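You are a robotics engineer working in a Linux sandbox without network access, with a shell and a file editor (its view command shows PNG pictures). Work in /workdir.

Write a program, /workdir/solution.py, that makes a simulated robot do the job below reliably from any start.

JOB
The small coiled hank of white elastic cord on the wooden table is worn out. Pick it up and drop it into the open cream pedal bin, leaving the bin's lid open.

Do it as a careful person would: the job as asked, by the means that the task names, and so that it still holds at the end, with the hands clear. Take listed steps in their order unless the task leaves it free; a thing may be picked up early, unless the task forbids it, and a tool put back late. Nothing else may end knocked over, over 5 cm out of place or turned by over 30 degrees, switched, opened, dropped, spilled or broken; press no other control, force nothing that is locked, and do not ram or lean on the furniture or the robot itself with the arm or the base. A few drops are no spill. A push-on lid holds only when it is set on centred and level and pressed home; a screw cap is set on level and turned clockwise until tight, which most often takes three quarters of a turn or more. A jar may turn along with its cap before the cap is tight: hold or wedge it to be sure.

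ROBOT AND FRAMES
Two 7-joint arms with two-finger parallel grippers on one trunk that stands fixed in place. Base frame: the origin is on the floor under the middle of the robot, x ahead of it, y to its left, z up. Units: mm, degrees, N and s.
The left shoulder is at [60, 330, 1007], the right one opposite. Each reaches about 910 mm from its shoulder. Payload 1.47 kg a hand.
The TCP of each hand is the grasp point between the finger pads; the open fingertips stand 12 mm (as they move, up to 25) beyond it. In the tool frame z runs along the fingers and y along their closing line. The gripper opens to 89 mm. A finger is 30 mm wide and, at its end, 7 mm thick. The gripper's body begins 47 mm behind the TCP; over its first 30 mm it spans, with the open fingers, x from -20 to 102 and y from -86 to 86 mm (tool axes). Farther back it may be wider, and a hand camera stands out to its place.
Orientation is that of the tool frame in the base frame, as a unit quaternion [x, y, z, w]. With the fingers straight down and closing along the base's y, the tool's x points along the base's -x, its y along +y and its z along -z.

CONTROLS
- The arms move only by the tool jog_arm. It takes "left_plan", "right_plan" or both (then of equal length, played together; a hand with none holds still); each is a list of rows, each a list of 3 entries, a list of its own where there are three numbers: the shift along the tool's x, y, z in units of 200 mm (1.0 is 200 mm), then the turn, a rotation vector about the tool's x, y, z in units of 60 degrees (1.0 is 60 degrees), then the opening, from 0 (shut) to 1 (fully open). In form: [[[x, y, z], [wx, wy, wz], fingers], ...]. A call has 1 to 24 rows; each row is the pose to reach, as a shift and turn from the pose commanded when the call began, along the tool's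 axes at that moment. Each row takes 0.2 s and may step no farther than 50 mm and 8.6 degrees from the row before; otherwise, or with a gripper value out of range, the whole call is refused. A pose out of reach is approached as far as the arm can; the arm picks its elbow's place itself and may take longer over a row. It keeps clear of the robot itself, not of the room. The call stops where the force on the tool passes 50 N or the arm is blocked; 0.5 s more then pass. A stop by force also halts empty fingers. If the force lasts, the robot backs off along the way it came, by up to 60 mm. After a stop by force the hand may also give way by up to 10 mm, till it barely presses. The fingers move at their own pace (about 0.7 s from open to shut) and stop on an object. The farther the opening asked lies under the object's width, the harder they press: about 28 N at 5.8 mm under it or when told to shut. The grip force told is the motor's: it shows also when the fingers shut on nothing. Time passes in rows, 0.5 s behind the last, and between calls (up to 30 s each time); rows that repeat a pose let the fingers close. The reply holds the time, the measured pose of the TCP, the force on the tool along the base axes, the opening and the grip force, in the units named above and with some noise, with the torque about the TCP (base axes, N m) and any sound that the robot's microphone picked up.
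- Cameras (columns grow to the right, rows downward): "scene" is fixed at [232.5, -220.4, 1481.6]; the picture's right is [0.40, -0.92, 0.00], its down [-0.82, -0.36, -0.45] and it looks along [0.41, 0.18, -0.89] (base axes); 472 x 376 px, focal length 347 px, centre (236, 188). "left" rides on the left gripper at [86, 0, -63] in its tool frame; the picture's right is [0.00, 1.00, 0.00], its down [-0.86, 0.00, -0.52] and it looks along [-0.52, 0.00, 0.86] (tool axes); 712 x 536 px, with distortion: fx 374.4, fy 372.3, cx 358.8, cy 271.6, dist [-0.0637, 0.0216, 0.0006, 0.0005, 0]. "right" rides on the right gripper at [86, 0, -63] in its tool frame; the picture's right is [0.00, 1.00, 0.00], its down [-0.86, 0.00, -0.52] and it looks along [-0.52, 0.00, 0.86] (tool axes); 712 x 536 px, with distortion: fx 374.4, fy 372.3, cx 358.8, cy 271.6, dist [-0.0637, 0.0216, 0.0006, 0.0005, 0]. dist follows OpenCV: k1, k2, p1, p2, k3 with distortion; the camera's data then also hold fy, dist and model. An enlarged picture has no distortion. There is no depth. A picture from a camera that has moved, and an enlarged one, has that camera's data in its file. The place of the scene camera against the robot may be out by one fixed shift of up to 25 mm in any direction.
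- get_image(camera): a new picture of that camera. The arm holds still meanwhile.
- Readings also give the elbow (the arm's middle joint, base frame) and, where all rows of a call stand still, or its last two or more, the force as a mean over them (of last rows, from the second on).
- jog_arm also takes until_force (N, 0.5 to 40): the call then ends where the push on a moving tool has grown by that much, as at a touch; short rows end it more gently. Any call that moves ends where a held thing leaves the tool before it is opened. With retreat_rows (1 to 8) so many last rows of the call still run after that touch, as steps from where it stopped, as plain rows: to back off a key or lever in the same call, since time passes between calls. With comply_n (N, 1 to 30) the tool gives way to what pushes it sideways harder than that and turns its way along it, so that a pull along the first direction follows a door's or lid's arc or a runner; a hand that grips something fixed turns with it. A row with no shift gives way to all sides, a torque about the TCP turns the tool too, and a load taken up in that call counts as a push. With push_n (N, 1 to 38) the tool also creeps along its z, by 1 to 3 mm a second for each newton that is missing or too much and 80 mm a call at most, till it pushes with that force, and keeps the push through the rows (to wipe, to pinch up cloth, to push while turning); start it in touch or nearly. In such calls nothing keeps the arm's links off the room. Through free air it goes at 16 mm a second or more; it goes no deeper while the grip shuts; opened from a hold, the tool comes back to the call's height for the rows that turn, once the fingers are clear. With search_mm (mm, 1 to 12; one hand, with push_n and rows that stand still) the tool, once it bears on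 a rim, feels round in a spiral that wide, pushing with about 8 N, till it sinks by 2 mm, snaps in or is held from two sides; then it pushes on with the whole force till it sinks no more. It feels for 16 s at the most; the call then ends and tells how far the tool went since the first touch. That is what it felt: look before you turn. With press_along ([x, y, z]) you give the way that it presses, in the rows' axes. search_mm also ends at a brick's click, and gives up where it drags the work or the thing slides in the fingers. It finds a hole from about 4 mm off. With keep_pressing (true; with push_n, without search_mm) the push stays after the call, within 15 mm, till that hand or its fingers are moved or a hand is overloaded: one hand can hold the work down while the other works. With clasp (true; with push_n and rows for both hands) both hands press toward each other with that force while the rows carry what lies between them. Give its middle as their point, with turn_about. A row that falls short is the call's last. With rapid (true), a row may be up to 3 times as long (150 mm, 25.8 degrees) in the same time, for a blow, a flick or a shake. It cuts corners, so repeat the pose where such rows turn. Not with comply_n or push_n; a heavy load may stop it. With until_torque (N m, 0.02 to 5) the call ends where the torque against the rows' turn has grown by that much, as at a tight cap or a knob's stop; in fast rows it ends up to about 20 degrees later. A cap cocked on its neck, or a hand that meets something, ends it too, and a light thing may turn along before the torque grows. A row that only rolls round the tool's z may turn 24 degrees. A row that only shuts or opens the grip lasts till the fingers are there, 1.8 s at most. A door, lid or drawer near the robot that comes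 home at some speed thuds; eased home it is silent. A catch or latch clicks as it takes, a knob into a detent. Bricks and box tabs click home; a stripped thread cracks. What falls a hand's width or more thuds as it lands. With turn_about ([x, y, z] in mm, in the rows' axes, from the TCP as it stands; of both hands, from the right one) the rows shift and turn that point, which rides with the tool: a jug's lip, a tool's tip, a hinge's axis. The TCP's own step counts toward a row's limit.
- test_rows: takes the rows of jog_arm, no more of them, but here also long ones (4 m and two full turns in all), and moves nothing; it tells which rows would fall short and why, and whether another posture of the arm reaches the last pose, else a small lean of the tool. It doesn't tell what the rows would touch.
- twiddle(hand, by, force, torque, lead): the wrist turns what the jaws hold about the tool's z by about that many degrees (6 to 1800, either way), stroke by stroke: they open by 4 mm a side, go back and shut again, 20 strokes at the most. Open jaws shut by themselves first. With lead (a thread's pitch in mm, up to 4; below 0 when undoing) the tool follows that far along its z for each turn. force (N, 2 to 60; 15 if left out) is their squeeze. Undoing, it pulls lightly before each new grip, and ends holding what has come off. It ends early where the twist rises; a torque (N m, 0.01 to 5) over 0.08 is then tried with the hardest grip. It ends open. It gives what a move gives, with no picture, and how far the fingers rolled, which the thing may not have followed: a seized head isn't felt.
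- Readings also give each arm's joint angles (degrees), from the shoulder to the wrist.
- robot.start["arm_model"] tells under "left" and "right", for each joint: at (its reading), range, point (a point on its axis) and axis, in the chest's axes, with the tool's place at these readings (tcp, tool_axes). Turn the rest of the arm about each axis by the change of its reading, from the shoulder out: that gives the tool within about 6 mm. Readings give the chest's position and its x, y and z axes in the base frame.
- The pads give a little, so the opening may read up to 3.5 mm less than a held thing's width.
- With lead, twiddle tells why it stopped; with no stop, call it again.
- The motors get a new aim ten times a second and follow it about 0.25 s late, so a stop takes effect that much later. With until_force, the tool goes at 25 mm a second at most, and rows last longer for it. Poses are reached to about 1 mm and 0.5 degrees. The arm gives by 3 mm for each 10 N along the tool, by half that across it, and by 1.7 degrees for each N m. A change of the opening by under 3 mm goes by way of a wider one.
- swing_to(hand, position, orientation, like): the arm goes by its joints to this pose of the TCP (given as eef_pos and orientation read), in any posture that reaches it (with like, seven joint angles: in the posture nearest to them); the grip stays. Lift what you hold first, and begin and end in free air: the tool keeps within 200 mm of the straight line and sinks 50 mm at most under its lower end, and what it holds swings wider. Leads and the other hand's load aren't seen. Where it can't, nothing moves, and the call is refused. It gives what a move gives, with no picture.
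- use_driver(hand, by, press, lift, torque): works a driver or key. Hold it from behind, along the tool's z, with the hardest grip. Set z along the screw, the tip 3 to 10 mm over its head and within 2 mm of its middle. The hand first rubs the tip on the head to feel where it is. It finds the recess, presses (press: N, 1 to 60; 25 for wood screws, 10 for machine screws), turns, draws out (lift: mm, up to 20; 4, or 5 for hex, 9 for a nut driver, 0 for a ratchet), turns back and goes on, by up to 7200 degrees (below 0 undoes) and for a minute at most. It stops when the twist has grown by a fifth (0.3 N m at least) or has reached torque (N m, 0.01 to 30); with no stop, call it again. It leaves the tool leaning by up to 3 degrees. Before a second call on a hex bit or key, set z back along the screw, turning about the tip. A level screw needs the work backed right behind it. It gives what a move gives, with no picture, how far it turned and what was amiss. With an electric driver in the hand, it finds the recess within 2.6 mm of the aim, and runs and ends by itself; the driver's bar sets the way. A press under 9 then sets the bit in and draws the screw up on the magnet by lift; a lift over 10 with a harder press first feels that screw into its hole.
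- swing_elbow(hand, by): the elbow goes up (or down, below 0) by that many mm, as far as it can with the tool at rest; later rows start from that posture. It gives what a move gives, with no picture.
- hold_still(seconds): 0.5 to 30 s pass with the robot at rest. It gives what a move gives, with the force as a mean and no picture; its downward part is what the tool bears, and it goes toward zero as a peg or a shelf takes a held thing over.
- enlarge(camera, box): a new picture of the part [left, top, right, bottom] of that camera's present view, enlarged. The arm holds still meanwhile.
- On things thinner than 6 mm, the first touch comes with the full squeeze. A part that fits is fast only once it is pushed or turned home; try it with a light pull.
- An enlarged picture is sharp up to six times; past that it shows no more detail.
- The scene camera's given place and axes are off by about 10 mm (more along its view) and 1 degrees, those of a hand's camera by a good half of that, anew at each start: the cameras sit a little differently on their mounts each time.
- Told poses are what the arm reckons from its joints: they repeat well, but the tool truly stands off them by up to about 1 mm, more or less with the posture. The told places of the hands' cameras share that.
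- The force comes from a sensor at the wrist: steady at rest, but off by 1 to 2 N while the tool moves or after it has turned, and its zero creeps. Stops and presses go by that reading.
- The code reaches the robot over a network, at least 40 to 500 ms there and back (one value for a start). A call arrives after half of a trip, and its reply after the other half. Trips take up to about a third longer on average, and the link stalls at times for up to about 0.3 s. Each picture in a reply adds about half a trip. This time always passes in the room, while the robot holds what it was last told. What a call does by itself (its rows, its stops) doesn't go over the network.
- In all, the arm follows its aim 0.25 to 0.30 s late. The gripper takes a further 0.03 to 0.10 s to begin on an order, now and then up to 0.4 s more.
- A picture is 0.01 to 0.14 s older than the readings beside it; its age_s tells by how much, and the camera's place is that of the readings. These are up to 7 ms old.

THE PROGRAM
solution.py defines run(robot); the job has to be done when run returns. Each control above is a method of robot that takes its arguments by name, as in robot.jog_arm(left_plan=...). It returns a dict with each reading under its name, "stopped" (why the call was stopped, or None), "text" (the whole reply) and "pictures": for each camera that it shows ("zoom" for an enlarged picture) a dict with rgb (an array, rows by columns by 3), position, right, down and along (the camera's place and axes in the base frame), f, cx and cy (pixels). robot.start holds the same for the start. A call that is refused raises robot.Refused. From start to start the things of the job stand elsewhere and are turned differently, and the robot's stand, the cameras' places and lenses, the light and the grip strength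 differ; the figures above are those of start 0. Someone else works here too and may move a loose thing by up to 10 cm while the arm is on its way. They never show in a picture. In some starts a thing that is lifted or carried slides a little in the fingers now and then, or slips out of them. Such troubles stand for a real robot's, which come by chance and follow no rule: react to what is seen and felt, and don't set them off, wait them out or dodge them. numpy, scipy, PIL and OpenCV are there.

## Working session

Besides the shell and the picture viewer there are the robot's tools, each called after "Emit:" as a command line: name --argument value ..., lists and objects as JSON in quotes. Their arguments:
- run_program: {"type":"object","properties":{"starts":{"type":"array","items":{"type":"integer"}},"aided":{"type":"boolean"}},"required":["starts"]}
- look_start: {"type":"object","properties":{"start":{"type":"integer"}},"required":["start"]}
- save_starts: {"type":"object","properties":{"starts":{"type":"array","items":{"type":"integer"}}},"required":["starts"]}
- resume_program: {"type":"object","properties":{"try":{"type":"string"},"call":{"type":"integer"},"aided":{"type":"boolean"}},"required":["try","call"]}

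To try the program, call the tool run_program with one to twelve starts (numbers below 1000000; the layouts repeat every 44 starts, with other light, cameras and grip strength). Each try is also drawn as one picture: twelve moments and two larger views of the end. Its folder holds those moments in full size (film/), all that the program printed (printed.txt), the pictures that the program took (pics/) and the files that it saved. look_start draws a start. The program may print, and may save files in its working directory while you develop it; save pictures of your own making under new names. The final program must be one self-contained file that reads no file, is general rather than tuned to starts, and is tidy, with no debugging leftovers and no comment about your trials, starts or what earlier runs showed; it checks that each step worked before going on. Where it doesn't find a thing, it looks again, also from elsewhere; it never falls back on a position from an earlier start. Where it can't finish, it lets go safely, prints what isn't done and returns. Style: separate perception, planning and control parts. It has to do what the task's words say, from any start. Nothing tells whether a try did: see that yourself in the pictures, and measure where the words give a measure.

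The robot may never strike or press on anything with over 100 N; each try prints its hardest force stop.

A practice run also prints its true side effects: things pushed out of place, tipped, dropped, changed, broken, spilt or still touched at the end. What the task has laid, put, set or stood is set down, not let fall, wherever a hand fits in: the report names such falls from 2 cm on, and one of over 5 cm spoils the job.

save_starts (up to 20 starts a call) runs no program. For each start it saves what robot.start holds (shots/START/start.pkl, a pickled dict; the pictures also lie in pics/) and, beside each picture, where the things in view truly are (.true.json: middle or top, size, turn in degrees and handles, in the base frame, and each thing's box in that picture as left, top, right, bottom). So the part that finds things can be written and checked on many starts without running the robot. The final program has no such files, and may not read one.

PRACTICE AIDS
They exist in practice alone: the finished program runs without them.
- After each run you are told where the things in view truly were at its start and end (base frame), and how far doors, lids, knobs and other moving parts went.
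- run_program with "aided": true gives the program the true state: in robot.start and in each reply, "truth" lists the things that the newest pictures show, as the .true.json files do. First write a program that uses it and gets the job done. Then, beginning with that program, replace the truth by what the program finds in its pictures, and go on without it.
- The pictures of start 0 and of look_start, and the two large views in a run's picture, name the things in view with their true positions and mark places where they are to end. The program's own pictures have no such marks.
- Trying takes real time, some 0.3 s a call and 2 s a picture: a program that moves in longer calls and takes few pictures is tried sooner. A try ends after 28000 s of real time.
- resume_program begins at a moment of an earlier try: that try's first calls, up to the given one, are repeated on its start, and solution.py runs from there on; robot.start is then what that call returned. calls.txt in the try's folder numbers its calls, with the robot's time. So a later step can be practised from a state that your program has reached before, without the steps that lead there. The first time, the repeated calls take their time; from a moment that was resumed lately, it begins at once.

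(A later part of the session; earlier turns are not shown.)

```bash
cd /workdir && cat src/s_job.py
```

```text
class Job:
    """The steps of the job, each one checked, and what has been learnt about the room."""
    MOST_ATTEMPTS = 20
    MOST_MISSES = 2  # at one place, before the hank is nudged

    def __init__(self, robot):
        self.robot = robot
        self.arms = {hand: Arm(robot, hand) for hand in SHOULDERS}
        self.clouds, self.terrain, self.bin, self.empty_bin = {}, None, None, None
        self.table_height = USUAL_TABLE_HEIGHT
        self.hand, self.place = None, None  # the hand whose turn it is, and where the hank is expected
        self.relays, self.setbacks, self.misses = 0, 0, []

    def do(self):
        for arm in self.arms.values():
            arm.set_gap(OPEN_GAP)
            arm.rise()
        for _ in range(self.MOST_ATTEMPTS):
            hank, plan = self.choose_plan()
            if hank is None or self.attempt(hank, plan):
                return
        raise Halt("the hank could not be held all the way to the bin")

    def choose_plan(self):
        """The hank and a plan for it, after a fresh look at the whole room if need be; neither if it is in the bin."""
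        for afresh in (False, True):
            if afresh or self.bin is None:
                self.clouds, self.terrain = {}, None
                self.find_bin()
            hank = self.look_for_hank()
            if hank is None:
                return None, None
            self.terrain = Terrain(self.clouds.values(), self.bin, self.table_height)
            missed = [pose for lie, pose in self.misses if lie.lies_as(hank, 10)]
            for tight_spot in (None, hank.centre):
                self.terrain.tight_spot = tight_spot
                plan = plan_job(hank, self.terrain, self.hand, missed, self.relays, self.setbacks)
                if plan:
                    return hank, plan
        raise Halt("neither hand has a free way to the hank and on to the bin")

    def attempt(self, hank, plan):
        """Carry out the plan as far as it works; tell whether the hank ended in the bin."""
        if plan.hand != self.hand:
            self.survey(plan.hand, hank.centre)
        arm, self.hand = self.arms[plan.hand], plan.hand
        misses_here = sum(span(lie.centre, hank.centre) < 12 for lie, _ in self.misses)
        if misses_here >= self.MOST_MISSES and self.nudge(arm, hank):
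            self.misses.clear()
            return False
        if not self.pick_up(arm, hank, plan.poses[0]):
            self.misses.append((hank, plan.poses[0]))
            return False
        if plan.handover:
            taker = self.arms[plan.next_hand]
            return self.hand_over(arm, taker, plan) and self.deliver(taker, plan.handover.carry)
        if plan.next_hand is None:
            return self.deliver(arm, plan.poses)
        self.relay(arm, plan)
        return False

    def finish(self):
        for arm in self.arms.values():
            if arm.holds():
                arm.set_down()
        self.park()

    def park(self, but=None):
        for hand, arm in self.arms.items():
            if hand != but:
                arm.park(self.terrain)

    def scene(self):
        return View(self.robot.get_image(camera="scene")["pictures"]["scene"])

    def survey(self, hand, target):
        """Take a stereo pair from above the target; return its last view and its surface points."""
        self.park(but=hand)
        arm, (first_pose, second_pose) = self.arms[hand], stereo_poses(hand, target)
        arm.rise(self.terrain)
        if not arm.swing(first_pose):
            raise Halt(f"the {hand} hand was stopped on its way to look")
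        first = arm.look()
        if not arm.follow([second_pose]):
            raise Halt(f"the {hand} hand was stopped while it looked")
        second = arm.look()
        first.shift = second.shift
        points = stereo_points(first, second)
        self.clouds[(hand, *np.round(target[:2] / 100))] = points  # a new look at a place replaces the old one
        return second, points

    def find_bin(self):
        """Check from above what looks like the bin to the scene camera, then search the whole floor ahead."""
        self.park()
        for place in bin_mouths(self.scene(), WORK_MIDDLE, WORK_RADIUS, 0.3)[:3] + SEARCH_PLACES:
            for _ in range(2):
                view, points = self.survey(nearest_hand(place), place)
                found = (confirm_bin(mouth, points) for mouth in bin_mouths(view, place, 400, 0.5))
                self.bin = next(filter(None, found), None)
                if self.bin is None:
                    break
                if span(self.bin.centre, place) < 100:
                    self.empty_bin = self.look_into_bin()
                    return
                place = self.bin.centre
        raise Halt("the open bin was not found")

    def likely_places(self):
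        """Where to look for the hank and with which hand, in turn; ends early if it shows in the bin."""
        if self.place is not None:
            yield self.hand, self.place
            if self.shows_in_bin():
                return
        self.park()
        scene = self.scene()
        for spot, _ in pink_spots(scene, at_height(WORK_MIDDLE, self.table_height), WORK_RADIUS, 6, 0.03):
            hank = find_hank(enlarged(self.robot, "scene", scene, spot), spot, 40)
            if hank:
                yield nearest_hand(hank.centre), hank.centre
        for place in SEARCH_PLACES:
            yield nearest_hand(place), place
        raise Halt("the hank was found neither on the table nor in the bin")

    def look_for_hank(self):
        """The hank, with a hand standing above it, or None if it already lies in the bin."""
        for hand, place in self.likely_places():
            hank = self.survey_hank(hand, at_height(place, self.table_height))
            if hank and span(hank.centre, place) > 100:
                hank = self.survey_hank(hand, hank.centre)
            if hank:
                if self.terrain is None:
                    self.survey(hand, 0.6 * hank.centre + 0.2 * (SHOULDERS[hand] + self.bin.centre))
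                self.hand, self.place = hand, hank.centre
                return hank
        return None

    def survey_hank(self, hand, place):
        """The hank near this place, or None; the first look at it also measures the table's height."""
        view, points = self.survey(hand, place)
        if self.terrain is not None:
            return hank_on_ground(view, levelled(points, self.table_height), place)
        hank = hank_on_ground(view, points, place)
        if hank:
            self.table_height = table_level(points, hank)
        return hank

    def pick_up(self, arm, hank, start):
        """Grasp the hank in the orientation of `start` and lift it; on failure the hand ends open, over the table."""
        def goal(height=0.0):
            return grasp_pose(hank, start.heading, start.tilt).raised(height)

        def sighted(height, tolerance):
            again = find_hank(arm.look(), at_height(hank.centre, height), 40)
            return again if again and again.lies_as(hank, tolerance) else None

        way, expected_ground = plan_travel(arm.hand, arm.pose, goal(CARRY_HEIGHT), self.terrain), hank.ground
        if not (way and arm.follow(way) and (hank := sighted(hank.centre[2], 25))):
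            return False
        above = goal(CARRY_HEIGHT)
        ground = arm.touch_down() if arm.follow([above]) else None
        if ground is not None and (hank := sighted(ground + HANK_THICKNESS / 2, 14)):
            above = goal(CARRY_HEIGHT)
            if arm.pinch(goal(), hank.width(start.heading + 90)):
                self.table_height += ground - expected_ground
                if arm.follow([above]) and arm.holds():
                    return True
        arm.set_gap(OPEN_GAP)
        arm.follow([above])
        return False

    def nudge(self, arm, hank):
        """Push the hank off whatever it leans on, so that it lies flat; tell whether the fingers could get at it."""
        sweep = plan_nudge(arm.hand, hank, self.terrain)
        way = sweep and plan_travel(arm.hand, arm.pose, sweep[0].raised(CARRY_HEIGHT), self.terrain)
        if not (way and arm.follow(way)):
            return False
        arm.set_gap(4)
        if arm.touch_down() is not None and arm.follow([arm.pose.raised(GROUND_CLEARANCE)]):
            arm.follow([replace(sweep[1], tip=at_height(sweep[1].tip, arm.pose.tip[2]))], stride=4.0, until_force=4)
        arm.follow([arm.pose.raised(CARRY_HEIGHT)])
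        arm.set_gap(OPEN_GAP)
        return True

    def relay(self, arm, plan):
        """Lay the hank where the next hand can take it."""
        if not arm.go_on(plan.poses):
            arm.go_back(plan.poses)
        arm.set_down()
        self.hand, self.place, self.relays = plan.next_hand, arm.pose.tip, self.relays + 1

    def hand_over(self, giver, taker, plan):
        """Lay the hank on the taker's lower pad, then grip it there by its flat sides; tell whether that holds."""
        giving, (entry, behind, tray) = plan.handover.giving, plan.handover.approach
        if not (giver.go_on(plan.poses) and giver.holds()):
            giver.go_back(plan.poses)
            giver.set_down()
            return False
        taker.set_gap(FULL_GAP)
        if taker.swing(entry) and taker.follow([behind, tray], stride=CAREFUL_STRIDE):
            giver.follow([giving])
            giver.set_gap(giver.read("finger_gap") + 10)
            giver.follow([replace(giving, tip=giving.tip - 20 * giving.axes[:, 2])])
            taker.follow([behind], stride=15.0)
            taker.set_gap(FLAT_GRIP_GAP)
            giver.follow([giver.pose.raised(110)])
            giver.set_gap(OPEN_GAP)
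            giver.park(self.terrain)
            self.place = giving.tip
            if taker.holds():
                return True
            taker.set_gap(OPEN_GAP)
        else:
            if taker.pose.roll:
                taker.go_back(plan.handover.approach)
            taker.set_gap(OPEN_GAP)
            taker.park()
            giver.go_back(plan.poses)
            giver.set_down()
        self.setbacks += 1
        return False

    def deliver(self, arm, poses):
        """Let the hank go low over the bin's mouth, or else put it back; tell whether it shows in the bin."""
        if self.bin_is_in_place():
            arm.go_on(poses, stride=CAREFUL_STRIDE)
        tip = arm.pose.tip
        if span(tip, poses[-1].tip) < 20 and tip[2] < poses[-1].tip[2] + 100:
            arm.let_go()
        kept = arm.holds()
        arm.go_back(poses)
        arm.set_down()
        if kept:
            self.bin, self.setbacks = None, self.setbacks + 1
        return not kept and self.shows_in_bin()

    def bin_is_in_place(self):
        """False if the scene camera shows the mouth well away from where it was."""
        mouths = bin_mouths(self.scene(), self.bin.centre, 150, 0.5)
        return not mouths or span(mouths[0], self.bin.centre) < 50

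    def bin_bottom(self, arm):
        return enlarged(self.robot, arm.hand, arm.look(), level_grid(self.bin.bottom, BIN_RADIUS, BIN_RADIUS))

    def look_into_bin(self):
        hand = nearest_hand(self.bin.centre)
        self.survey(hand, self.bin.centre)
        return self.bin_bottom(self.arms[hand])

    def shows_in_bin(self):
        """Whether the hank shows from above, by its band or, if the pedal's bar hides that, by its white cord."""
        view = self.look_into_bin()
        self.empty_bin.shift = view.shift
        return band_shows_in(self.bin, view) or cord_has_come_into(self.bin, self.empty_bin, view)


def run(robot):
    job = Job(robot)
    try:
        job.do()
        print("Done: the hank lies in the bin.")
    except (Halt, robot.Refused) as reason:
        print(f"Not done: putting the hank into the bin, because {reason}.")
    try:
        job.finish()
    except (Halt, robot.Refused) as reason:
        print(f"Not done: parking the hands, because {reason}.")
```

```bash
cd /workdir && cat src/0_head.py src/r_arm.py
```

```text
"""Pick up the hank of elastic cord and drop it into the open pedal bin.

Perception finds the hank, the bin and the relief of the room in the pictures. Planning chooses the
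hand, the grasp and the way to the bin. Control moves the arms and checks every step.
Lengths are in mm and angles in degrees, in the robot's base frame unless said otherwise.
"""
from dataclasses import dataclass, replace
from functools import partial
from itertools import product

import cv2
import numpy as np
from scipy import ndimage
from scipy.spatial import cKDTree
from scipy.spatial.transform import Rotation

# The hank lying flat, about its middle: a loop and a cut tail, tied by a pink band.
HANK_OUTLINE = np.array([
    (-14.6, -6.1), (-2.5, -11.9), (-2.9, -6.7), (-2.2, 0.5), (2.5, -2.9), (7.9, -4.6), (10.6, -3.7), (14.6, 4.6),
    (13.0, 8.0), (8.9, 10.6), (4.0, 11.9), (-0.8, 10.9), (-2.8, 7.7), (-5.3, 6.2), (-5.3, 3.5), (-9.8, 1.1)])
HANK_BAND = np.array([-2.5, 3.8])
HANK_THICKNESS = 7.0
TAIL_NORMAL = 62.0  # closing along this direction lays one pad flat on the cut tail

BIN_RADIUS = 125.0
BIN_HEIGHT = 345.0
BIN_BOTTOM = 25.0
LID_OFFSET = 148.0  # from the bin's axis to the middle of the upright lid
LID_LEVEL = 474.0
USUAL_TABLE_HEIGHT = 750.0  # only aims the first look

SHOULDERS = {"left": np.array([60.0, 330.0, 1007.0]), "right": np.array([60.0, -330.0, 1007.0])}
SIDES = {"left": 1, "right": -1}
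FULL_GAP = 88.9
OPEN_GAP = 55.0
FINGER_WIDTH = 30.0
TIP_OPEN = 22.3  # fingertips beyond the TCP at OPEN_GAP
TIP_SHUT = 25.4  # and when shut on the hank
UP = np.array([0.0, 0.0, 1.0])


# ------------------------------------------------------------------------------------------------ geometry

def wrap(angle, period=360.0):
    return (angle + period / 2) % period - period / 2


def level(angle):
    """Horizontal unit vectors at these angles from the x axis."""
    angle = np.radians(angle)
    return np.stack([np.cos(angle), np.sin(angle), np.zeros_like(angle)], -1)


def bearing(origin, target):
    offset = np.asarray(target) - origin
    return np.degrees(np.arctan2(offset[..., 1], offset[..., 0]))


def span(a, b):
    """Horizontal distance."""
    return np.linalg.norm(np.asarray(a)[..., :2] - np.asarray(b)[..., :2], axis=-1)


def at_height(point, z):
    return np.array([point[0], point[1], z], float)


def tip_beyond(gap):
    """How far the fingertips stand beyond the TCP at this gap."""
    return np.interp(gap, (25, OPEN_GAP, 71, FULL_GAP), (TIP_SHUT, TIP_OPEN, 18.5, 12.3))


def level_grid(centre, half, step):
    """A square of points on the level of `centre`, with x along the columns and y along the rows."""
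    offsets = np.arange(-round(half / step), round(half / step) + 1) * step
    x, y = np.meshgrid(centre[0] + offsets, centre[1] + offsets)
    return np.stack([x, y, np.full(x.shape, float(centre[2]))], -1)


@dataclass
class Frame:
    """An origin and its axes, as columns; that of a tool has the TCP as its origin."""
    origin: np.ndarray
    axes: np.ndarray

    @property
    def inverse(self):
        return Frame(-self.origin @ self.axes, self.axes.T)

    def carry(self, points):
        return self.origin + np.asarray(points, float) @ self.axes.T

    def then(self, inner):
        return Frame(self.carry(inner.origin), self.axes @ inner.axes)


@dataclass
class Pose:
    """A tool pose, or an array of them.

    The fingers end at `tip` when shut and lean from straight down by `tilt` toward `heading`. Without a `roll` about
    their own direction they close along a level line and the camera is on the side of the heading.
    """
    tip: np.ndarray
    heading: float
    tilt: float
    roll: float = 0.0

    @property
    def axes(self):
        ahead, tilt, roll = level(self.heading), np.radians(self.tilt)[..., None], np.radians(self.roll)
        x, z = ahead * np.cos(tilt) + UP * np.sin(tilt), ahead * np.sin(tilt) - UP * np.cos(tilt)
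        x = x * np.cos(roll) + np.cross(z, x) * np.sin(roll)
        return np.stack([x, np.cross(z, x), z], -1)

    @property
    def frame(self):
        return Frame(self.tip - TIP_SHUT * self.axes[..., 2], self.axes)

    def raised(self, by):
        return replace(self, tip=self.tip + by * UP)


# ------------------------------------------------------------------------------------------------- control

FIRM_GRIP = 6.0  # N
GRIP_STIFFNESS = 3.3  # N for each mm that the asked gap lies under the hank's width
SLACK_GRIP = 1.0
GRAZING_FORCE = 0.6
FLAT_GRIP_GAP = HANK_THICKNESS / 2  # asked of pads that hold the hank by its flat sides
CAREFUL_STRIDE = 30.0
SETTLING_TIME = 1.2


class Halt(Exception):
    """The job can't go on; the message says why."""


def enlarged(robot, camera, view, points):
    """A view of the part of a camera's present view that shows these points, at most six times enlarged."""
    pixels = view.project(points).reshape(-1, 2)
    half = view.size / 2 * np.clip((np.ptp(pixels, axis=0) / view.size).max(), 1 / 6, 1)
    middle = np.clip((pixels.min(0) + pixels.max(0)) / 2, half, view.size - half)
    reply = robot.enlarge(camera=camera, box=[int(edge) for edge in (*(middle - half), *(middle + half))])
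    return View(reply["pictures"]["zoom"], view.tool, view.gap, view.shift)


class Arm:
    """One arm with its gripper and camera."""

    def __init__(self, robot, hand):
        self.robot, self.hand, self.readings = robot, hand, robot.start
        self.aim, self.asked_gap = self.frame, OPEN_GAP
        camera = View(robot.start["pictures"][hand]).frame
        self.tool_in_camera = camera.inverse.then(self.frame)
        self.camera_shift, self.finger_views = np.zeros(3), []

    def read(self, name):
        return np.array(self.readings[f"{self.hand}_{name}"], float)

    @property
    def frame(self):
        return Frame(self.read("eef_pos"), Rotation.from_quat(self.read("orientation")).as_matrix())

    @property
    def pose(self):
        """The pose that the arm aims at; for a hand that points down, the last joint tells the turn of its heading."""
        (upward, across, along), tip = self.aim.axes.T, self.aim.carry((0, 0, TIP_SHUT))
        rough = bearing(SHOULDERS[self.hand], self.aim.origin)
        if along[2] > -0.2:
            roll = np.degrees(np.arctan2(-across[2], upward[2]))
            return Pose(tip, rough + wrap(bearing(0, along) - rough), np.degrees(np.arccos(-along[2])), roll)
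        rough += SIDES[self.hand] * self.read("joint angles")[6]
        heading = rough + wrap(bearing(0, across) + 90 - rough)
        return Pose(tip, heading, np.degrees(np.arctan2(along @ level(heading), -along[2])))

    def _arrived(self, readings, aim):
        """Take in the outcome of a move and tell whether it reached its aim."""
        self.readings = readings
        arrived = not readings["stopped"] and np.linalg.norm(self.frame.origin - aim.origin) < 10
        self.aim = aim if arrived else self.frame
        return arrived

    def _jog(self, frames, **options):
        steps = [self.aim.inverse.then(frame) for frame in frames]
        rows = [[(step.origin / 200).tolist(), (Rotation.from_matrix(step.axes).as_rotvec(degrees=True) / 60).tolist(),
                 self.asked_gap / FULL_GAP] for step in steps]
        try:
            return self._arrived(self.robot.jog_arm(**{f"{self.hand}_plan": rows}, **options), frames[-1])
        except self.robot.Refused:
            return False

    def settle(self):
        """Let the arm come to rest; later moves are reckoned from where it really is."""
        self.readings = self.robot.hold_still(seconds=SETTLING_TIME)
        self.aim = self.frame

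    def follow(self, poses, stride=47.0, **options):
        """Move through the poses and tell whether the last one was reached."""
        frames = [pose.frame for pose in paced([self.pose, *poses], stride)]
        return all(self._jog(frames[first:first + 24], **options) for first in range(0, len(frames), 24))

    def go_on(self, poses, **options):
        """Move through those of the poses that are still to come."""
        return self.follow(split_way(poses, self.pose)[1], **options)

    def go_back(self, poses):
        """Move back through those of the poses that were passed."""
        return self.follow(split_way(poses, self.pose)[0])

    def swing(self, pose):
        """Go through free air to the pose, in an elbow-up posture; small changes can also be made row by row."""
        frame = pose.frame
        try:
            readings = self.robot.swing_to(hand=self.hand, position=frame.origin.tolist(),
                                           orientation=Rotation.from_matrix(frame.axes).as_quat().tolist(),
                                           like=posture(self.hand, pose).tolist())
        except self.robot.Refused:
            return not pose.roll and self.follow([pose])
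        return self._arrived(readings, frame)

    def rise(self, terrain=None):
        """Go up to the height where the hand is clear of everything."""
        pose = self.pose
        if pose.tip[2] < LOOK_HEIGHT - 20 and not self.follow(plan_rise(self.hand, pose, terrain)):
            raise Halt(f"the {self.hand} hand can't get clear")

    def park(self, terrain=None):
        """Take the hand out of the other one's way and out of the scene camera's view."""
        parked = parking_pose(self.hand)
        if np.linalg.norm(self.pose.tip - parked.tip) > 20:
            self.rise(terrain)
            if not self.swing(parked):
                raise Halt(f"the {self.hand} hand can't be parked")

    def touch_down(self):
        """Sink gently from about the carrying height; return the height of the ground that is felt, or None."""
        self.follow([self.pose.raised(-CARRY_HEIGHT - 24)], stride=3.0, until_force=3)
        if not self.readings["stopped"]:
            return None
        return self.frame.carry((-FINGER_WIDTH / 2, 0, tip_beyond(self.read("finger_gap"))))[2]

    def set_gap(self, gap):
        self.asked_gap = float(gap)
        self._jog([self.aim] * 3)

    def _graze(self, free):
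        """Sink in small steps until the fingertips barely touch; `free` is the upward force that is read in the air."""
        for step, most in ((-0.4, 16), (0.3, 6)):
            for _ in range(most):
                if (self.read("force")[2] - free > GRAZING_FORCE) == (step < 0):
                    break
                self._jog([self.pose.raised(step).frame] * 3)

    def pinch(self, pose, width):
        """From a pose just off the ground, seat something about this wide between the pads and grip it firmly."""
        self.follow([pose])
        self.settle()
        self.follow([pose])
        self.set_gap(width + 10)
        free, gap = self.read("force")[2], width - 1.5
        self._graze(free)
        for _ in range(16):
            self.set_gap(gap + 4)  # small steps would be lost in the gripper's play
            self.set_gap(gap)
            force = self.read("grip_force")
            if self.read("force")[2] - free > 4 * GRAZING_FORCE:
                self.follow([self.pose.raised(0.4)])
            elif force > FIRM_GRIP:
                return True
            gap += np.clip((force - FIRM_GRIP - 1) / GRIP_STIFFNESS, -1.2, 0)
            if self.read("finger_gap") < np.clip(width - 5, 15.5, 21):
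                break
        return False

    def let_go(self):
        """Open the fingers; a level hand first rolls, so that what lies on its lower pad falls."""
        if self.pose.roll and self.holds():
            self.follow([tipped(self.pose)])
        self.set_gap(OPEN_GAP)

    def set_down(self):
        """Leave what the hand still holds on the table below it; it ends where it was, with open fingers."""
        above = self.pose
        if self.holds() and not above.roll:
            self.touch_down()
        self.let_go()
        self.follow([above])

    def holds(self):
        """Whether something is between the pads; a slack grip is read a second time."""
        if self.read("grip_force") < SLACK_GRIP:
            self._jog([self.aim] * 2)
        return self.read("grip_force") >= SLACK_GRIP

    def look(self, at_rest=True):
        """A picture from the hand's camera, whose place is corrected by the opened fingers that it shows."""
        if at_rest:
            self.settle()
        view = View(self.robot.get_image(camera=self.hand)["pictures"][self.hand], gap=self.read("finger_gap"))
        view.tool = view.frame.then(self.tool_in_camera)
        if abs(view.gap - OPEN_GAP) < 1:
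            self.finger_views = self.finger_views[-2:] + [view]
            shift = mounting_error(self.finger_views)
            self.camera_shift = self.camera_shift if shift is None else shift
        view.shift = self.camera_shift
        return view
```

```bash
cd /workdir && cat src/a_view.py src/b_stereo.py src/c_hank.py src/d_bin.py src/e_terrain.py
```

```text
# ---------------------------------------------------------------------------------------------- perception

class View:
    """A picture with its camera. A hand camera's view also has the tool's frame, its gap and its mounting error."""

    def __init__(self, picture, tool=None, gap=OPEN_GAP, shift=(0.0, 0.0, 0.0)):
        self.rgb = np.ascontiguousarray(picture["rgb"])
        self.axes = np.array([picture["right"], picture["down"], picture["along"]], float)
        self.frame = Frame(np.array(picture["position"], float), self.axes.T)  # as told
        self.focal = np.array([picture["f"], picture.get("fy", picture["f"])], float)
        self.centre = np.array([picture["cx"], picture["cy"]], float)
        self.dist = np.array(picture.get("dist", np.zeros(5)), float)
        self.size = np.array(self.rgb.shape[1::-1])
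        self.tool, self.gap, self.shift = tool, gap, np.array(shift, float)

    @property
    def origin(self):
        return self.frame.carry(self.shift)

    def project(self, points):
        """Pixels of base-frame points, far outside the picture for those behind or beside the lens."""
        local = (np.asarray(points, float) - self.origin) @ self.axes.T
        depth = np.maximum(local[..., 2], 0.2 * np.hypot(local[..., 0], local[..., 1]) + 1e-6)
        x, y = local[..., 0] / depth, local[..., 1] / depth
        r2 = np.minimum(x * x + y * y, 2)  # the lens model holds only within the picture
        k1, k2, p1, p2, k3 = self.dist
        gain = 1 + r2 * (k1 + r2 * (k2 + r2 * k3))
        u = x * gain + 2 * p1 * x * y + p2 * (r2 + 2 * x * x)
        v = y * gain + 2 * p2 * x * y + p1 * (r2 + 2 * y * y)
        return np.stack([u, v], -1) * self.focal + self.centre

    def sample(self, image, points):
        """Values of an image of this view at a two-dimensional array of base-frame points."""
        return cv2.remap(image, self.project(points).astype(np.float32), None, cv2.INTER_LINEAR,
                         borderMode=cv2.BORDER_REPLICATE)

    def colours(self, points):
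        return self.sample(self.rgb.astype(np.float32), points)

    def shows(self, points, margin=1.5):
        """Which of a two-dimensional array of points lie in the picture and not behind the camera's own hand."""
        mask = np.zeros(self.rgb.shape[:2], np.uint8)
        mask[2:-2, 2:-2] = 255
        if self.tool is not None:
            inner, half = self.gap / 2 - margin, FINGER_WIDTH / 2 + margin
            end = tip_beyond(self.gap) + margin
            section = [(inner, end), (inner + 8 + 2 * margin, end), (inner + 16 + 2 * margin, -6),
                       (inner + 45, -30), (inner, -30)]
            fingers = [[(x, side * y, z) for x in (half, -half) for y, z in section] for side in (1, -1)]
            palm = [(x, y, z) for x in (-20, 22 + margin) for y in (-75, 75) for z in (-44, -60)]
            for part in (*fingers, palm):
                cv2.fillConvexPoly(mask, cv2.convexHull(self.project(self.tool.carry(part)).astype(np.int32)), 0)
        return self.sample(mask, points) == 255


def mounting_error(views):
    """How far a hand camera sits from its told place, along the picture's axes, or None if that isn't clear.

    It is the shift that best lays the outline of the opened fingertips on their dark image in these views.
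    """
    view = views[-1]
    brightest = np.max([np.log(other.rgb.mean(2, dtype=np.float32) + 10) for other in views], axis=0)
    brightest = cv2.GaussianBlur(brightest, (0, 0), 1.0)
    pad, back, front = OPEN_GAP / 2, OPEN_GAP / 2 + 7.5, 12.0
    edges = np.array([((x, pad, TIP_OPEN - 0.5), (0, -1, 0)) for x in np.linspace(-11, 9, 6)]
                     + [((front, y, TIP_OPEN), (0.7, 0, 0.7)) for y in np.linspace(pad + 2.5, back - 1, 6)]
                     + [((front, back, z), (0, 1, 0)) for z in np.linspace(TIP_OPEN - 11, TIP_OPEN - 2, 4)])
    points, outward = np.concatenate([edges, edges * (1, -1, 1)]).transpose(1, 0, 2)
    shift, contrast = np.zeros(3), 0.0
    for reach, step, depth in ((18, 1.2, 1.2), (1.5, 0.25, 0.6)):
        offsets = np.arange(-reach, reach + step / 2, step)
        shifts = shift + np.stack(np.meshgrid(offsets, offsets, offsets), -1).reshape(-1, 3)
        moved = ((shifts - view.shift) @ view.axes)[:, None]
        outside, inside = (view.sample(brightest, view.tool.carry(points + way * outward) - moved)
                           for way in (depth, -depth))
        contrasts = np.minimum(outside - inside, 1.3).mean(1)
        shift, contrast = shifts[contrasts.argmax()], contrasts.max()
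    return shift if contrast > 0.3 else None


def stereo_points(first, second):
    """Surface points from two views of a hand camera that moved to its right between them."""
    base = np.linalg.norm(second.origin - first.origin)
    right = (second.origin - first.origin) / base
    down = np.cross(first.axes[2], right)
    down /= np.linalg.norm(down)
    focal, (width, height), reach = first.focal[0], first.size, 144
    u, v = np.meshgrid(np.arange(width + reach, dtype=np.float32), np.arange(height, dtype=np.float32))
    rays = np.stack([u - reach - width / 2, v - height / 2, np.full_like(u, focal)], -1) / focal
    rays = rays @ np.array([right, down, np.cross(right, down)])
    pair = [cv2.GaussianBlur(view.colours(view.origin + rays), (0, 0), 0.8) for view in (first, second)]
    matcher = cv2.StereoSGBM_create(0, reach, 7, P1=600, P2=5000, disp12MaxDiff=1, preFilterCap=31, uniquenessRatio=12,
                                    speckleWindowSize=250, speckleRange=1, mode=cv2.STEREO_SGBM_MODE_HH)
    disparity = matcher.compute(*(image.astype(np.uint8) for image in pair)).astype(np.float32) / 16
    points = first.origin + rays * (focal * base / np.maximum(disparity, 1))[..., None]

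    # Blank surfaces match anywhere, so only sizeable patches of matches whose fine detail agrees are kept.
    a, b = (grey - cv2.GaussianBlur(grey, (0, 0), 4) for grey in (image.mean(2) for image in pair))
    b = cv2.remap(b, u - disparity, v, cv2.INTER_LINEAR)
    ab, aa, bb = (cv2.blur(product, (13, 13)) for product in (a * b, a * a, b * b))
    sound = (ab > 0.6 * np.sqrt(np.abs(aa * bb))) & first.shows(points, margin=3) & second.shows(points, margin=3)
    patches, _ = cv2.filterSpeckles((16 * disparity * sound).astype(np.int16), 0, 400, 32)
    return points[patches > 16 * 4]


def turned(shape, yaw, side):
    return shape[..., :1] * level(yaw) + side * shape[..., 1:] * level(yaw + 90)


@dataclass
class Hank:
    centre: np.ndarray
    yaw: float
    side: int  # 1 the usual way up, -1 turned over
    score: float = 0.0
    surroundings: np.ndarray = None  # surface points round it; None for bare table

    @property
    def outline(self):
        return self.centre + turned(HANK_OUTLINE, self.yaw, self.side)

    @property
    def ground(self):
        return self.centre[2] - HANK_THICKNESS / 2

    def relief(self, places):
        """How far the surface at these places near the hank stands above the ground that it lies on."""
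        if self.surroundings is None:
            return np.zeros(places.shape[:-1])
        nearest = cKDTree(self.surroundings[:, :2]).query(places[..., :2], k=15)[1]
        return np.median(self.surroundings[nearest, 2], axis=-1) - self.ground

    def width(self, direction):
        return float(np.ptp(self.outline @ level(direction)))

    def lies_as(self, other, distance):
        return (span(self.centre, other.centre) < distance and self.side == other.side
                and abs(wrap(self.yaw - other.yaw)) < 15)


def pinkness(colours):
    return np.log(colours.astype(np.float32) + 15) @ np.float32([1, -2, 1])


def pink_spots(view, around, radius, count, least_strength):
    """Places and strengths of spots of the band's size, on the level of `around`, that are pinker than all round."""
    step = max(radius / 400, 0.6)
    grid = level_grid(around, radius, step)
    pink = cv2.GaussianBlur(pinkness(view.colours(grid)), (0, 0), 1.5 / step)
    reach = round(10 / step)
    ring = cv2.circle(np.zeros((2 * reach + 1,) * 2, np.uint8), (reach, reach), reach, 1)
    background = np.maximum(cv2.dilate(pink, ring), np.median(pinkness(view.rgb)))
    strength = (pink - background) * (view.shows(grid) & (span(grid, around) < radius))
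    peaks = (strength == ndimage.maximum_filter(strength, 3 * reach)) & (strength > least_strength)
    return sorted(zip(grid[peaks], strength[peaks]), key=lambda spot: -spot[1])[:count]


def fit_hank(view, spot):
    """Best pose of the hank's outline round a pink spot.

    The score is the share of the outline's pattern that colour and texture explain, whatever the hank lies on.
    """
    step, slack = 0.5, 7
    grid = level_grid(spot, 27, step)
    colours = view.colours(grid)
    log = np.log(cv2.GaussianBlur(colours, (0, 0), 1.2) + 15)
    detail = np.abs(np.log(colours[..., 1] + 15) - log[..., 1])
    features = np.dstack([log, np.sqrt(cv2.GaussianBlur(detail, (0, 0), 1.5))])
    used = (span(grid, spot) > 4.5) & (span(grid, spot) < 27) & view.shows(grid)
    if used.sum() < 4000:
        return Hank(spot, 0.0, 1)
    samples = features[used] - features[used].mean(0)
    spread, directions = np.linalg.eigh(samples.T @ samples / len(samples))
    planes = np.zeros((5, *used.shape), np.float32)
    planes[:4, used] = (samples @ directions / np.sqrt(spread + 2e-5)).T
    planes[4] = used
    middle = len(used) // 2 - slack

    def fit(yaw, side):
        pattern = np.zeros((2 * middle + 1,) * 2, np.float32)
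        corners = turned(HANK_OUTLINE - HANK_BAND, yaw, side)[:, :2] / step + middle
        cv2.fillPoly(pattern, [np.round(corners * 16).astype(np.int32)], 1.0, shift=4)
        means = np.array([cv2.matchTemplate(plane, pattern, cv2.TM_CCORR) for plane in planes]) / len(samples)
        scores = (means[:4] ** 2).sum(0) / np.maximum(means[4] * (1 - means[4]), 0.06)
        row, column = np.unravel_index(scores.argmax(), scores.shape)
        band = spot + step * np.array([column - slack, row - slack, 0])
        return Hank(band - turned(HANK_BAND, yaw, side), yaw, side, float(scores.max()))

    best = max((fit(yaw, side) for yaw in range(0, 360, 12) for side in (1, -1)), key=lambda hank: hank.score)
    return max((fit(best.yaw + turn, best.side) for turn in range(-8, 9, 2)), key=lambda hank: hank.score)


def find_hank(view, around, radius):
    """The hank within `radius` of `around`, lying on that level, or None; a vivid band makes up for a poor outline."""
    fits = [(fit_hank(view, spot), strength) for spot, strength in pink_spots(view, around, radius, 4, 0.07)]
    hanks = [hank for hank, strength in fits if hank.score > (0.37 if strength > 0.36 else 0.55)]
    return max(hanks, key=lambda hank: hank.score, default=None)


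@dataclass
class Bin:
    centre: np.ndarray  # the middle of the rim
    lid_side: float = None  # bearing of the upright lid from there; None where furniture hides it

    @property
    def rim(self):
        return self.centre + BIN_RADIUS * level(np.arange(0, 360, 3.0))

    @property
    def bottom(self):
        return at_height(self.centre, BIN_BOTTOM + HANK_THICKNESS / 2)

    @property
    def lid_edge(self):
        if self.lid_side is None:
            return np.empty((0, 3))
        turn = np.radians(np.arange(-20, 201, 3))[:, None]
        middle = at_height(self.centre + LID_OFFSET * level(self.lid_side), LID_LEVEL)
        return middle + BIN_RADIUS * (np.cos(turn) * level(self.lid_side + 90) + np.sin(turn) * UP)


def bin_mouths(view, around, radius, least_score):
    """Middles of dark discs as wide and as high as the bin's mouth, the most convincing first."""
    step, pad = 4.0, 40
    grid = level_grid(at_height(around, BIN_HEIGHT), radius + pad * step, step)
    shown = view.shows(grid)
    light = np.log(cv2.GaussianBlur(view.colours(grid).mean(2), (0, 0), 0.7) + 8)
    dark = np.clip((np.log(np.percentile(view.rgb, 85)) - light - 0.7) / 0.6, 0, 1)

    def beside(image, angle, distance):
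        x, y = pad + np.round(level(angle)[:2] * distance / step).astype(int)
        return image[y:y + len(image) - 2 * pad, x:x + len(image) - 2 * pad]

    total, count = 0.0, 0
    for angle in np.arange(0, 360, 7.5):
        inside = np.max([beside(light, angle, BIN_RADIUS - inset) for inset in (14, 24)], axis=0)
        outside = np.max([beside(light, angle, BIN_RADIUS + outset) for outset in (-2, 2, 8)], axis=0)
        visible = beside(shown, angle, BIN_RADIUS - 24) & beside(shown, angle, BIN_RADIUS + 8)
        total = total + visible * np.clip((outside - inside) / 0.7, 0, 1) * beside(dark, angle, BIN_RADIUS - 19)
        count = count + visible
    scores = cv2.GaussianBlur(total / np.maximum(count, 30), (0, 0), 0.8)
    peaks = (scores == ndimage.maximum_filter(scores, 41)) & (scores > least_score)
    return list(grid[pad:-pad, pad:-pad][peaks][np.argsort(-scores[peaks])])


def confirm_bin(centre, points):
    """The bin with its lid's side, if the surface points show a raised rim round this mouth."""
    near = points[span(points, centre) < 2 * BIN_RADIUS]
    on_rim = (np.abs(span(near, centre) - BIN_RADIUS) < 25) & (np.abs(near[:, 2] - BIN_HEIGHT) < 60)
    if on_rim.sum() < 300:
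        return None
    weights = (1, 1, 0.4)
    raised = cKDTree(near[near[:, 2] > BIN_HEIGHT + 50] * weights)

    def support(option):
        return np.clip(1 - raised.query(option.lid_edge * weights)[0] / 40, 0, 1).mean()

    best = max((Bin(centre, float(side)) for side in range(0, 360, 3)), key=support)
    return best if support(best) > 0.4 else Bin(centre)


def band_shows_in(bin_, view):
    return len(pink_spots(view, bin_.bottom, BIN_RADIUS, 1, 0.18)) > 0


def cord_has_come_into(bin_, before, after):
    """Whether something bright has appeared on the bin's bottom, off the shiny bar, between views from one place."""
    grid = level_grid(bin_.bottom, BIN_RADIUS, 0.5)
    old, new = (cv2.GaussianBlur(np.log(view.colours(grid).mean(2) + 8), (0, 0), 1.0) for view in (before, after))
    inside = (span(grid, bin_.bottom) < BIN_RADIUS - 5) & before.shows(grid) & after.shows(grid)
    widened = cv2.dilate(old, np.ones((5, 5)))
    dull, gain = widened < np.median(old) + 0.4, new - widened - np.median(new - old)
    return np.count_nonzero(inside & dull & (gain > 0.2)) > 40


def hank_on_ground(view, points, around):
    """The hank in a view from above, at the height that the surface points give to the ground round it, or None."""
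    hank = find_hank(view, around, 400)
    if hank is None:
        return None
    points = points[(span(points, hank.centre) < 100) & (np.abs(points[:, 2] - around[2]) < 80)]
    heights = points[span(points, hank.centre) < 40, 2]
    if len(heights) < 100:
        return None
    hank = find_hank(view, at_height(hank.centre, np.median(heights) + HANK_THICKNESS / 2), 60)
    return hank and replace(hank, surroundings=points)


def table_plane(points, height):
    """Slopes and offset of the bare table top near this height, or None if the points show too little of it."""
    flat = points[np.abs(points[:, 2] - height) < 30][::7]
    if len(flat) < 4000:
        return None
    terms = np.c_[flat[:, :2], np.ones(len(flat))]
    errors = flat[:, 2] - np.percentile(flat[:, 2], 25)
    for tolerance in (5, 4, 3, 3, 2):
        close = np.abs(errors) < tolerance
        plane = np.linalg.lstsq(terms[close], flat[close, 2], rcond=None)[0]
        errors = flat[:, 2] - terms @ plane
    return plane


def table_level(points, hank):
    """Height of the bare table top at the hank, which may lie higher, on something else."""
    plane = table_plane(points, hank.ground)
    return hank.ground if plane is None else float(hank.centre[:2] @ plane[:2] + plane[2])


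def levelled(points, table_height):
    """The points, set so that the table top is level and at this height if they show enough of it."""
    plane = table_plane(points, table_height)
    return points if plane is None else points + (table_height - points[:, :2] @ plane[:2] - plane[2])[:, None] * UP


class Terrain:
    """A height map of the room in front of the robot; everything counts as solid down to the floor."""
    CELL = 10.0
    CORNER = np.array([0.0, -1000.0])
    SHAPE = (140, 200)
    OWN_TRUNK = 210.0  # what lies behind this x is the robot itself
    OWN_BEAM = (140.0, 460.0, 740.0)  # that the arms stand on: its front, half its width and its top
    BRINK = 100.0  # a hank that slips nearer than this to the table's edge may bounce off it

    def __init__(self, clouds, bin_, table_height):
        self.bin, self.tight_spot = bin_, None
        self.cells = np.stack([*(np.indices(self.SHAPE) * self.CELL + self.CORNER[:, None, None]),
                               np.full(self.SHAPE, table_height)], -1)
        self.top = np.zeros(self.SHAPE)
        self.bare = np.zeros(self.SHAPE, bool)
        for points in clouds:
            self._add(levelled(points[points[:, 0] > self.OWN_TRUNK], table_height), table_height)
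        self.table = self._convex_part(np.abs(self.top - table_height) < 25)
        self.top[self.table] = np.maximum(self.top[self.table], table_height)
        self.bare = ndimage.binary_closing(self.bare, iterations=3) & self.table & (self.top < table_height + 8)
        # Blank furniture shows only here and there, so what rises from the floor counts as taller than the table.
        risen = (self.top > 100) & (self.top < table_height - 100) & (self.depth_in(~self.table) > 60)
        self.top[ndimage.binary_opening(risen)] = table_height + 100
        front, half_width, height = self.OWN_BEAM
        self.top[(self.cells[..., 0] <= front) & (np.abs(self.cells[..., 1]) <= half_width)] = height
        for edge in (bin_.rim, bin_.lid_edge):
            np.maximum.at(self.top, self.index(edge), edge[:, 2])
        self._sphere_floors = {}

    def index(self, points):
        cells = np.round((np.asarray(points)[..., :2] - self.CORNER) / self.CELL).astype(int)
        return tuple(np.clip(cells[..., axis], 0, self.SHAPE[axis] - 1) for axis in (0, 1))

    def _add(self, points, table_height):
        """Enter one cloud, apart from the bin, whose shape is known."""
        points = points[(span(points, self.bin.centre) > 220) | (points[:, 2] > LID_LEVEL + BIN_RADIUS + 50)]
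        cell = np.ravel_multi_index(self.index(points), self.SHAPE)
        order = np.lexsort((-points[:, 2], cell))
        cells, first, count = np.unique(cell[order], return_index=True, return_counts=True)
        cells, tops = cells[count > 8], points[order[first[count > 8] + 8], 2]
        self.top.flat[cells] = np.maximum(self.top.flat[cells], tops)
        self.bare.flat[cells] |= np.abs(tops - table_height) < 5

    def _convex_part(self, mask):
        labels, count = ndimage.label(ndimage.binary_opening(mask))
        hull = np.zeros(self.SHAPE, np.uint8)
        if count:
            largest = labels == 1 + np.bincount(labels.ravel())[1:].argmax()
            cv2.fillConvexPoly(hull, cv2.convexHull(cv2.findNonZero(largest.astype(np.uint8))), 1)
        return hull > 0

    def _lowest_centres(self, radius):
        if radius not in self._sphere_floors:
            reach = int(radius / self.CELL)
            squares = radius ** 2 - (self.CELL ** 2 * (np.indices((2 * reach + 1,) * 2) - reach) ** 2).sum(0)
            self._sphere_floors[radius] = ndimage.grey_dilation(self.top, footprint=squares > 0,
                                                                structure=np.sqrt(np.abs(squares)))
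        return self._sphere_floors[radius]

    def clears(self, spheres):
        """Where all these spheres stay off everything; round the tight spot they give up most of their margin."""
        verdicts = []
        for centres, radius in spheres:
            cells, heights = self.index(centres), centres[..., 2]
            clear = heights > self._lowest_centres(radius)[cells]
            if self.tight_spot is not None:
                clear |= (span(centres, self.tight_spot) < 100) & (heights > self._lowest_centres(radius - 15)[cells])
            verdicts.append(clear)
        return np.all(verdicts, axis=0)

    def depth_in(self, region):
        return ndimage.distance_transform_edt(region) * self.CELL

    def slip_risk(self):
        """How bad it is if the hank slips above each cell: harmless on bare table or in the bin, worst on the floor."""
        risk = np.interp(self.depth_in(self.table), (10, 50, self.BRINK), (1.0, 0.35, 0.06))
        risk += self.table * np.interp(self.depth_in(self.bare | ~self.table), (20, 60), (0.2, 0))
        return np.where(span(self.cells, self.bin.centre) < BIN_RADIUS - 30, 0.06, risk)
```

```bash
cd /workdir/dev && cat t68.py && cat t72.py && cat dbg.py && (time python t68.py) 2>&1 | tail -70
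```

```text
from t63 import *
import sys
def fix(T):
    h=T.cells[0,0,2]; keep=T.top.copy(); near=span(T.cells,T.bin.centre)<215
    risen=(T.top>100)&(T.top<h-100)&(T.depth_in(~T.table)>60)&~near
    T.top[ndimage.binary_opening(risen)]=h+100; beam(T); return T
def show(P):
    if not P: return 'NONE'
    s=f'{P.hand[0]}>{(P.next_hand or "-")[0]} c{P.cost:.2f} pick {P.poses[0].heading:.0f}/{P.poses[0].tilt:.0f} n{len(P.poses)}'
    if P.handover:
        H=P.handover; t=H.approach[2]; e=H.carry[-1]; W=level_wrist(P.next_hand,e)
        s+=f' seat {H.giving.tip[:2].round()} b{t.heading:.0f} roll{t.roll:.0f} top {max(q.tip[2] for q in H.carry):.0f} end z{e.tip[2]:.0f} h{e.heading:.0f} a{e.heading-bearing(SHOULDERS[P.next_hand],W):.0f} n{len(H.carry)}'
    else: s+=f' END {P.poses[-1].tip.round()}'
    return s
def one(a):
    st,p=a; T=fix(terr(p)); h=Hank(**p['hank']); t=time.time(); P=plan_job(h,T,p['args'][0],[],0,0)
    s=f'{st%44:2d} hank {h.centre[:2].round()} {show(P)} {time.time()-t:.1f}s'
    if P and P.handover: s+=f' off {span(P.handover.carry[-1].tip,T.bin.centre):.0f} roomy {max(level_cost(P.next_hand,q,T) for q in P.handover.carry):.1f}'
    return s
if __name__=='__main__':
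    with Pool(2) as pool:
        for s in pool.imap(one,layouts()): print(s,flush=True)
from t68 import *
def g(seat,b,roll):
    seat=np.array([*seat,820.]); G=Pose(seat+29*UP,float(b),-30.); A=arm_spheres('left',wrist_joint('left',G)[0])
    print(seat,b,roll,[ (round(gap_between(A,hand_spheres(q)+arm_spheres('right',level_wrist('right',q)))), level_wrist('right',q).round().tolist()) for q in tray_approach(seat,float(b),float(roll))])
print('refused'); g((460,260),12,-90); g((440,280),-12,-90)
print('ok'); g((620,200),24,90); g((460,260),78,90); g((720,80),78,90); g((700,240),66,90)


# ======================= DEBUG (not part of the final program)
import pickle, time
np.set_printoptions(precision=1, suppress=True, linewidth=200)
_LOG=[]; _TR=open('trace.txt','w')
def _t(*a): print(*a,file=_TR,flush=True)
def _short(v):
    if isinstance(v,Hank): return f'Hank({v.centre} yaw {wrap(v.yaw):.0f} side {v.side} sc {v.score:.2f})'
    if isinstance(v,Pose): return f'Pose({v.tip} {v.heading:.0f} {v.tilt:.0f}'+(f' r{v.roll:.0f})' if v.roll else ')')
    if isinstance(v,Plan): return f'Plan({v.hand}>{v.next_hand} cost {v.cost:.2f} n {len(v.poses)} {_short(v.poses[0])}..{_short(v.poses[-1])})'+(f' TRAY {_short(v.handover.carry[0])} END {_short(v.handover.carry[-1])}' if v.handover else '')
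    if isinstance(v,Bin): return f'Bin({v.centre} {v.lid_side})'
    if isinstance(v,Arm): return v.hand
    if isinstance(v,(list,tuple)): return '['+', '.join(_short(x) for x in v)+']' if len(v)<4 else f'[{len(v)}: ..{_short(v[-1])}]'
    if isinstance(v,np.ndarray): return str(v) if v.size<8 else f'arr{v.shape}'
    if isinstance(v,(float,np.floating)): return f'{v:.1f}'
    if isinstance(v,(View,Terrain,Job)): return ''
    return str(v)
_D=[0]
def _trace(f,name,pre=False,keep=False):
    def g(*a,**k):
        s=f"{'  '*_D[0]}{name}({', '.join(x for x in map(_short,a) if x)})"
        if pre: _t(s+' ...')
        _D[0]+=1
        try: r=f(*a,**k)
        finally: _D[0]-=1
        _t((f"{'  '*_D[0]}{name}" if pre else s)+' -> '+_short(r))
        if keep: _LOG.append((name,[x.__dict__ if isinstance(x,(Hank,Terrain)) else None for x in a][0:1],None))
        return r
    return g
for _n in ['find_hank','confirm_bin','bin_mouths','plan_job','plan_travel','table_level','band_shows_in','cord_has_come_into']: globals()[_n]=_trace(globals()[_n],_n)
for _n in ['survey','find_bin','look_for_hank','pick_up','nudge','relay','hand_over','deliver','bin_is_in_place','shows_in_bin']: setattr(Job,_n,_trace(getattr(Job,_n),_n,True))
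for _n in ['follow','swing','touch_down','pinch','holds','let_go','set_down']: setattr(Arm,_n,_trace(getattr(Arm,_n),_n))
class _Spy:
    def __init__(s,r): s.r=r; s.start=r.start; s.Refused=r.Refused; s.n=0; s.last={k:v for k,v in r.start.items() if k!='pictures'}
    def __getattr__(s,name):
        def call(**k):
            s.n+=1
            try: L=getattr(s.r,name)(**k)
            except s.r.Refused as e: _t('  '*_D[0]+f'#{s.n} {name} REFUSED {e}'); raise
            if name in('get_image','enlarge'):
                _LOG.append((s.n,name,k,L,s.last)); _t('  '*_D[0]+f"#{s.n} {name} {k} "+' '.join(f"T[{t['name'][:3]} {t.get('centre')} {t.get('yaw')}]" for t in L.get('truth',[]) if t['name'][:3] in('ela','ped')))
            else:
                s.last={a:b for a,b in L.items() if a!='pictures'}
                h=s.h=k.get('hand') or ([a[:-5] for a in k if a.endswith('_plan')]+[s.__dict__.get('h','left')])[0]
                ex=[l for l in L['text'].split('\n') if not l.startswith(('left_','right_','chest','time_s')) and 'joints allow' not in l]
                _t('  '*_D[0]+f"#{s.n} t{L['time_s']} {name} {h} n{len(k.get(h+'_plan',[]))} {L[h+'_eef_pos']} ask {k[h+'_plan'][-1][2]*88.9 if h+'_plan' in k else 0:.1f} gap {L[h+'_finger_gap']} gf {L[h+'_grip_force']} F {L[h+'_force']} el {np.round(L[h+'_elbow'])} q {np.round(L[h+'_joint angles']).astype(int)} {(L['stopped'] or '')[:70]} {[e for e in ex if not e.startswith('stopped')] or ''}")
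            return L
        return call
_run=run
def run(robot):
    try: _run(_Spy(robot))
    finally: pickle.dump(_LOG,open('log.pkl','wb'))
_PL=[]; _pj=plan_job
def plan_job(hank,terrain,*a):
    p=_pj(hank,terrain,*a)
    _PL.append(dict(hank=dict(hank.__dict__),terrain={k:v for k,v in terrain.__dict__.items() if k not in('bin','_sphere_floors')},bin=dict(terrain.bin.__dict__),args=[a[0]],poses=p and [dict(q.__dict__) for q in p.poses]))
    pickle.dump(_PL,open('plans.pkl','wb')); return p
 0 hank [691.  75.] l>r c0.93 pick 90/0 n7 seat [721.  83.] b78 roll90 top 865 end z490 h72 a93 n21 2.4s off 0 roomy 0.0
 1 hank [676. 310.] l>r c1.56 pick 24/35 n14 seat [621. 271.] b90 roll90 top 862 end z487 h36 a112 n30 3.2s off 0 roomy 0.0
 2 hank [629. -39.] l>r c0.80 pick 0/5 n14 seat [722.  87.] b78 roll90 top 862 end z487 h78 a82 n21 4.7s off 0 roomy 0.0
 3 hank [461. 634.] l>r c0.71 pick 126/10 n10 seat [542. 388.] b78 roll90 top 863 end z488 h78 a76 n23 1.4s off 0 roomy 0.0
 4 hank [766.  84.] l>r c1.18 pick -6/10 n14 seat [704.  67.] b66 roll-90 top 864 end z489 h66 a84 n20 5.1s off 0 roomy 0.0
 5 hank [820. 251.] l>r c1.07 pick -24/15 n16 seat [703. 108.] b66 roll90 top 862 end z537 h66 a102 n22 2.9s off 0 roomy 0.0
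 6 hank [719. 150.] l>r c0.74 pick 90/0 n7 seat [721.  83.] b78 roll90 top 864 end z489 h42 a62 n21 0.9s off 0 roomy 0.0
 7 hank [786. 116.] l>r c2.81 pick -24/15 n17 seat [723. 147.] b72 roll90 top 861 end z486 h72 a84 n22 2.7s off 0 roomy 0.0
 8 hank [735. 211.] l>r c0.80 pick -12/0 n17 seat [721.  83.] b78 roll90 top 866 end z491 h48 a50 n18 1.5s off 0 roomy 0.0
 9 hank [745. 156.] l>r c1.06 pick -42/0 n19 seat [702. 102.] b66 roll90 top 865 end z490 h60 a77 n20 2.4s off 0 roomy 0.0
10 hank [741.  78.] l>r c2.40 pick 54/15 n16 seat [703.  28.] b72 roll90 top 866 end z491 h72 a72 n20 13.0s off 0 roomy 0.0
11 hank [600. 325.] l>r c0.85 pick -18/0 n8 seat [620. 201.] b24 roll90 top 863 end z488 h-48 a-81 n25 3.4s off 0 roomy 0.0
12 hank [819. 288.] l>r c1.24 pick -36/15 n20 seat [721.  90.] b78 roll90 top 859 end z484 h78 a102 n22 1.3s off 0 roomy 0.0
13 hank [757.  62.] l>r c3.12 pick 48/25 n12 seat [569.   2.] b12 roll90 top 861 end z511 h-30 a-50 n20 19.3s off 0 roomy 0.0
14 hank [726.  26.] l>r c1.22 pick -72/10 n26 seat [723. 108.] b72 roll90 top 861 end z486 h66 a83 n20 6.2s off 0 roomy 0.4
15 hank [452. 269.] l>r c0.74 pick -24/0 n7 seat [461. 161.] b12 roll90 top 864 end z514 h-24 a-36 n25 11.6s off 45 roomy 0.0
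16 hank [905. 168.] l>r c2.58 pick -12/45 n16 seat [704.  51.] b72 roll90 top 865 end z490 h66 a89 n20 2.1s off 0 roomy 0.0
17 hank [902. 290.] l>r c2.46 pick -24/40 n17 seat [723. 131.] b72 roll90 top 859 end z484 h66 a102 n24 1.0s off 0 roomy 0.0
18 hank [792. 226.] l>r c1.79 pick -78/20 n26 seat [723. 128.] b72 roll90 top 865 end z490 h72 a41 n20 6.2s off 0 roomy 0.0
19 hank [794. 108.] l>r c1.92 pick -60/20 n21 seat [705. 187.] b60 roll90 top 857 end z532 h90 a98 n19 4.7s off 0 roomy 0.0
20 hank [737. 224.] l>r c1.32 pick 0/0 n14 seat [721. 103.] b78 roll90 top 860 end z535 h78 a88 n18 7.8s off 45 roomy 0.0
21 hank [729. 349.] l>r c0.63 pick 102/0 n10 seat [721. 122.] b84 roll90 top 863 end z488 h66 a82 n22 1.4s off 0 roomy 0.0
22 hank [831. 257.] l>r c3.47 pick 54/35 n14 seat [722.  91.] b78 roll90 top 866 end z591 h66 a92 n20 9.3s off 0 roomy 0.0
23 hank [534. 264.] l>r c0.72 pick -54/0 n22 seat [540. 260.] b72 roll-90 top 861 end z486 h36 a60 n26 5.5s off 0 roomy 0.0
24 hank [720. 101.] l>r c1.18 pick 84/5 n8 seat [702.  27.] b72 roll90 top 863 end z488 h72 a110 n22 5.6s off 0 roomy 0.0
25 hank [828.  87.] l>r c3.25 pick 30/40 n15 seat [722.  91.] b78 roll90 top 861 end z486 h78 a53 n20 3.5s off 0 roomy 0.0
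26 hank [596. 302.] l>r c0.40 pick 84/0 n7 seat [601. 303.] b72 roll90 top 863 end z488 h66 a95 n26 1.7s off 0 roomy 0.0
27 hank [763.  59.] l>r c1.62 pick -30/30 n19 seat [724. 111.] b72 roll90 top 860 end z485 h72 a77 n19 5.4s off 0 roomy 0.0
28 hank [783. 123.] l>r c1.56 pick -60/15 n21 seat [684. 148.] b60 roll90 top 858 end z483 h66 a33 n20 7.9s off 0 roomy 0.0
29 hank [744.   5.] l>r c1.70 pick -78/20 n26 seat [702.  50.] b72 roll90 top 863 end z488 h72 a100 n21 9.5s off 0 roomy 0.0

real	1m20.593s
user	2m33.421s
sys	0m0.462s
```

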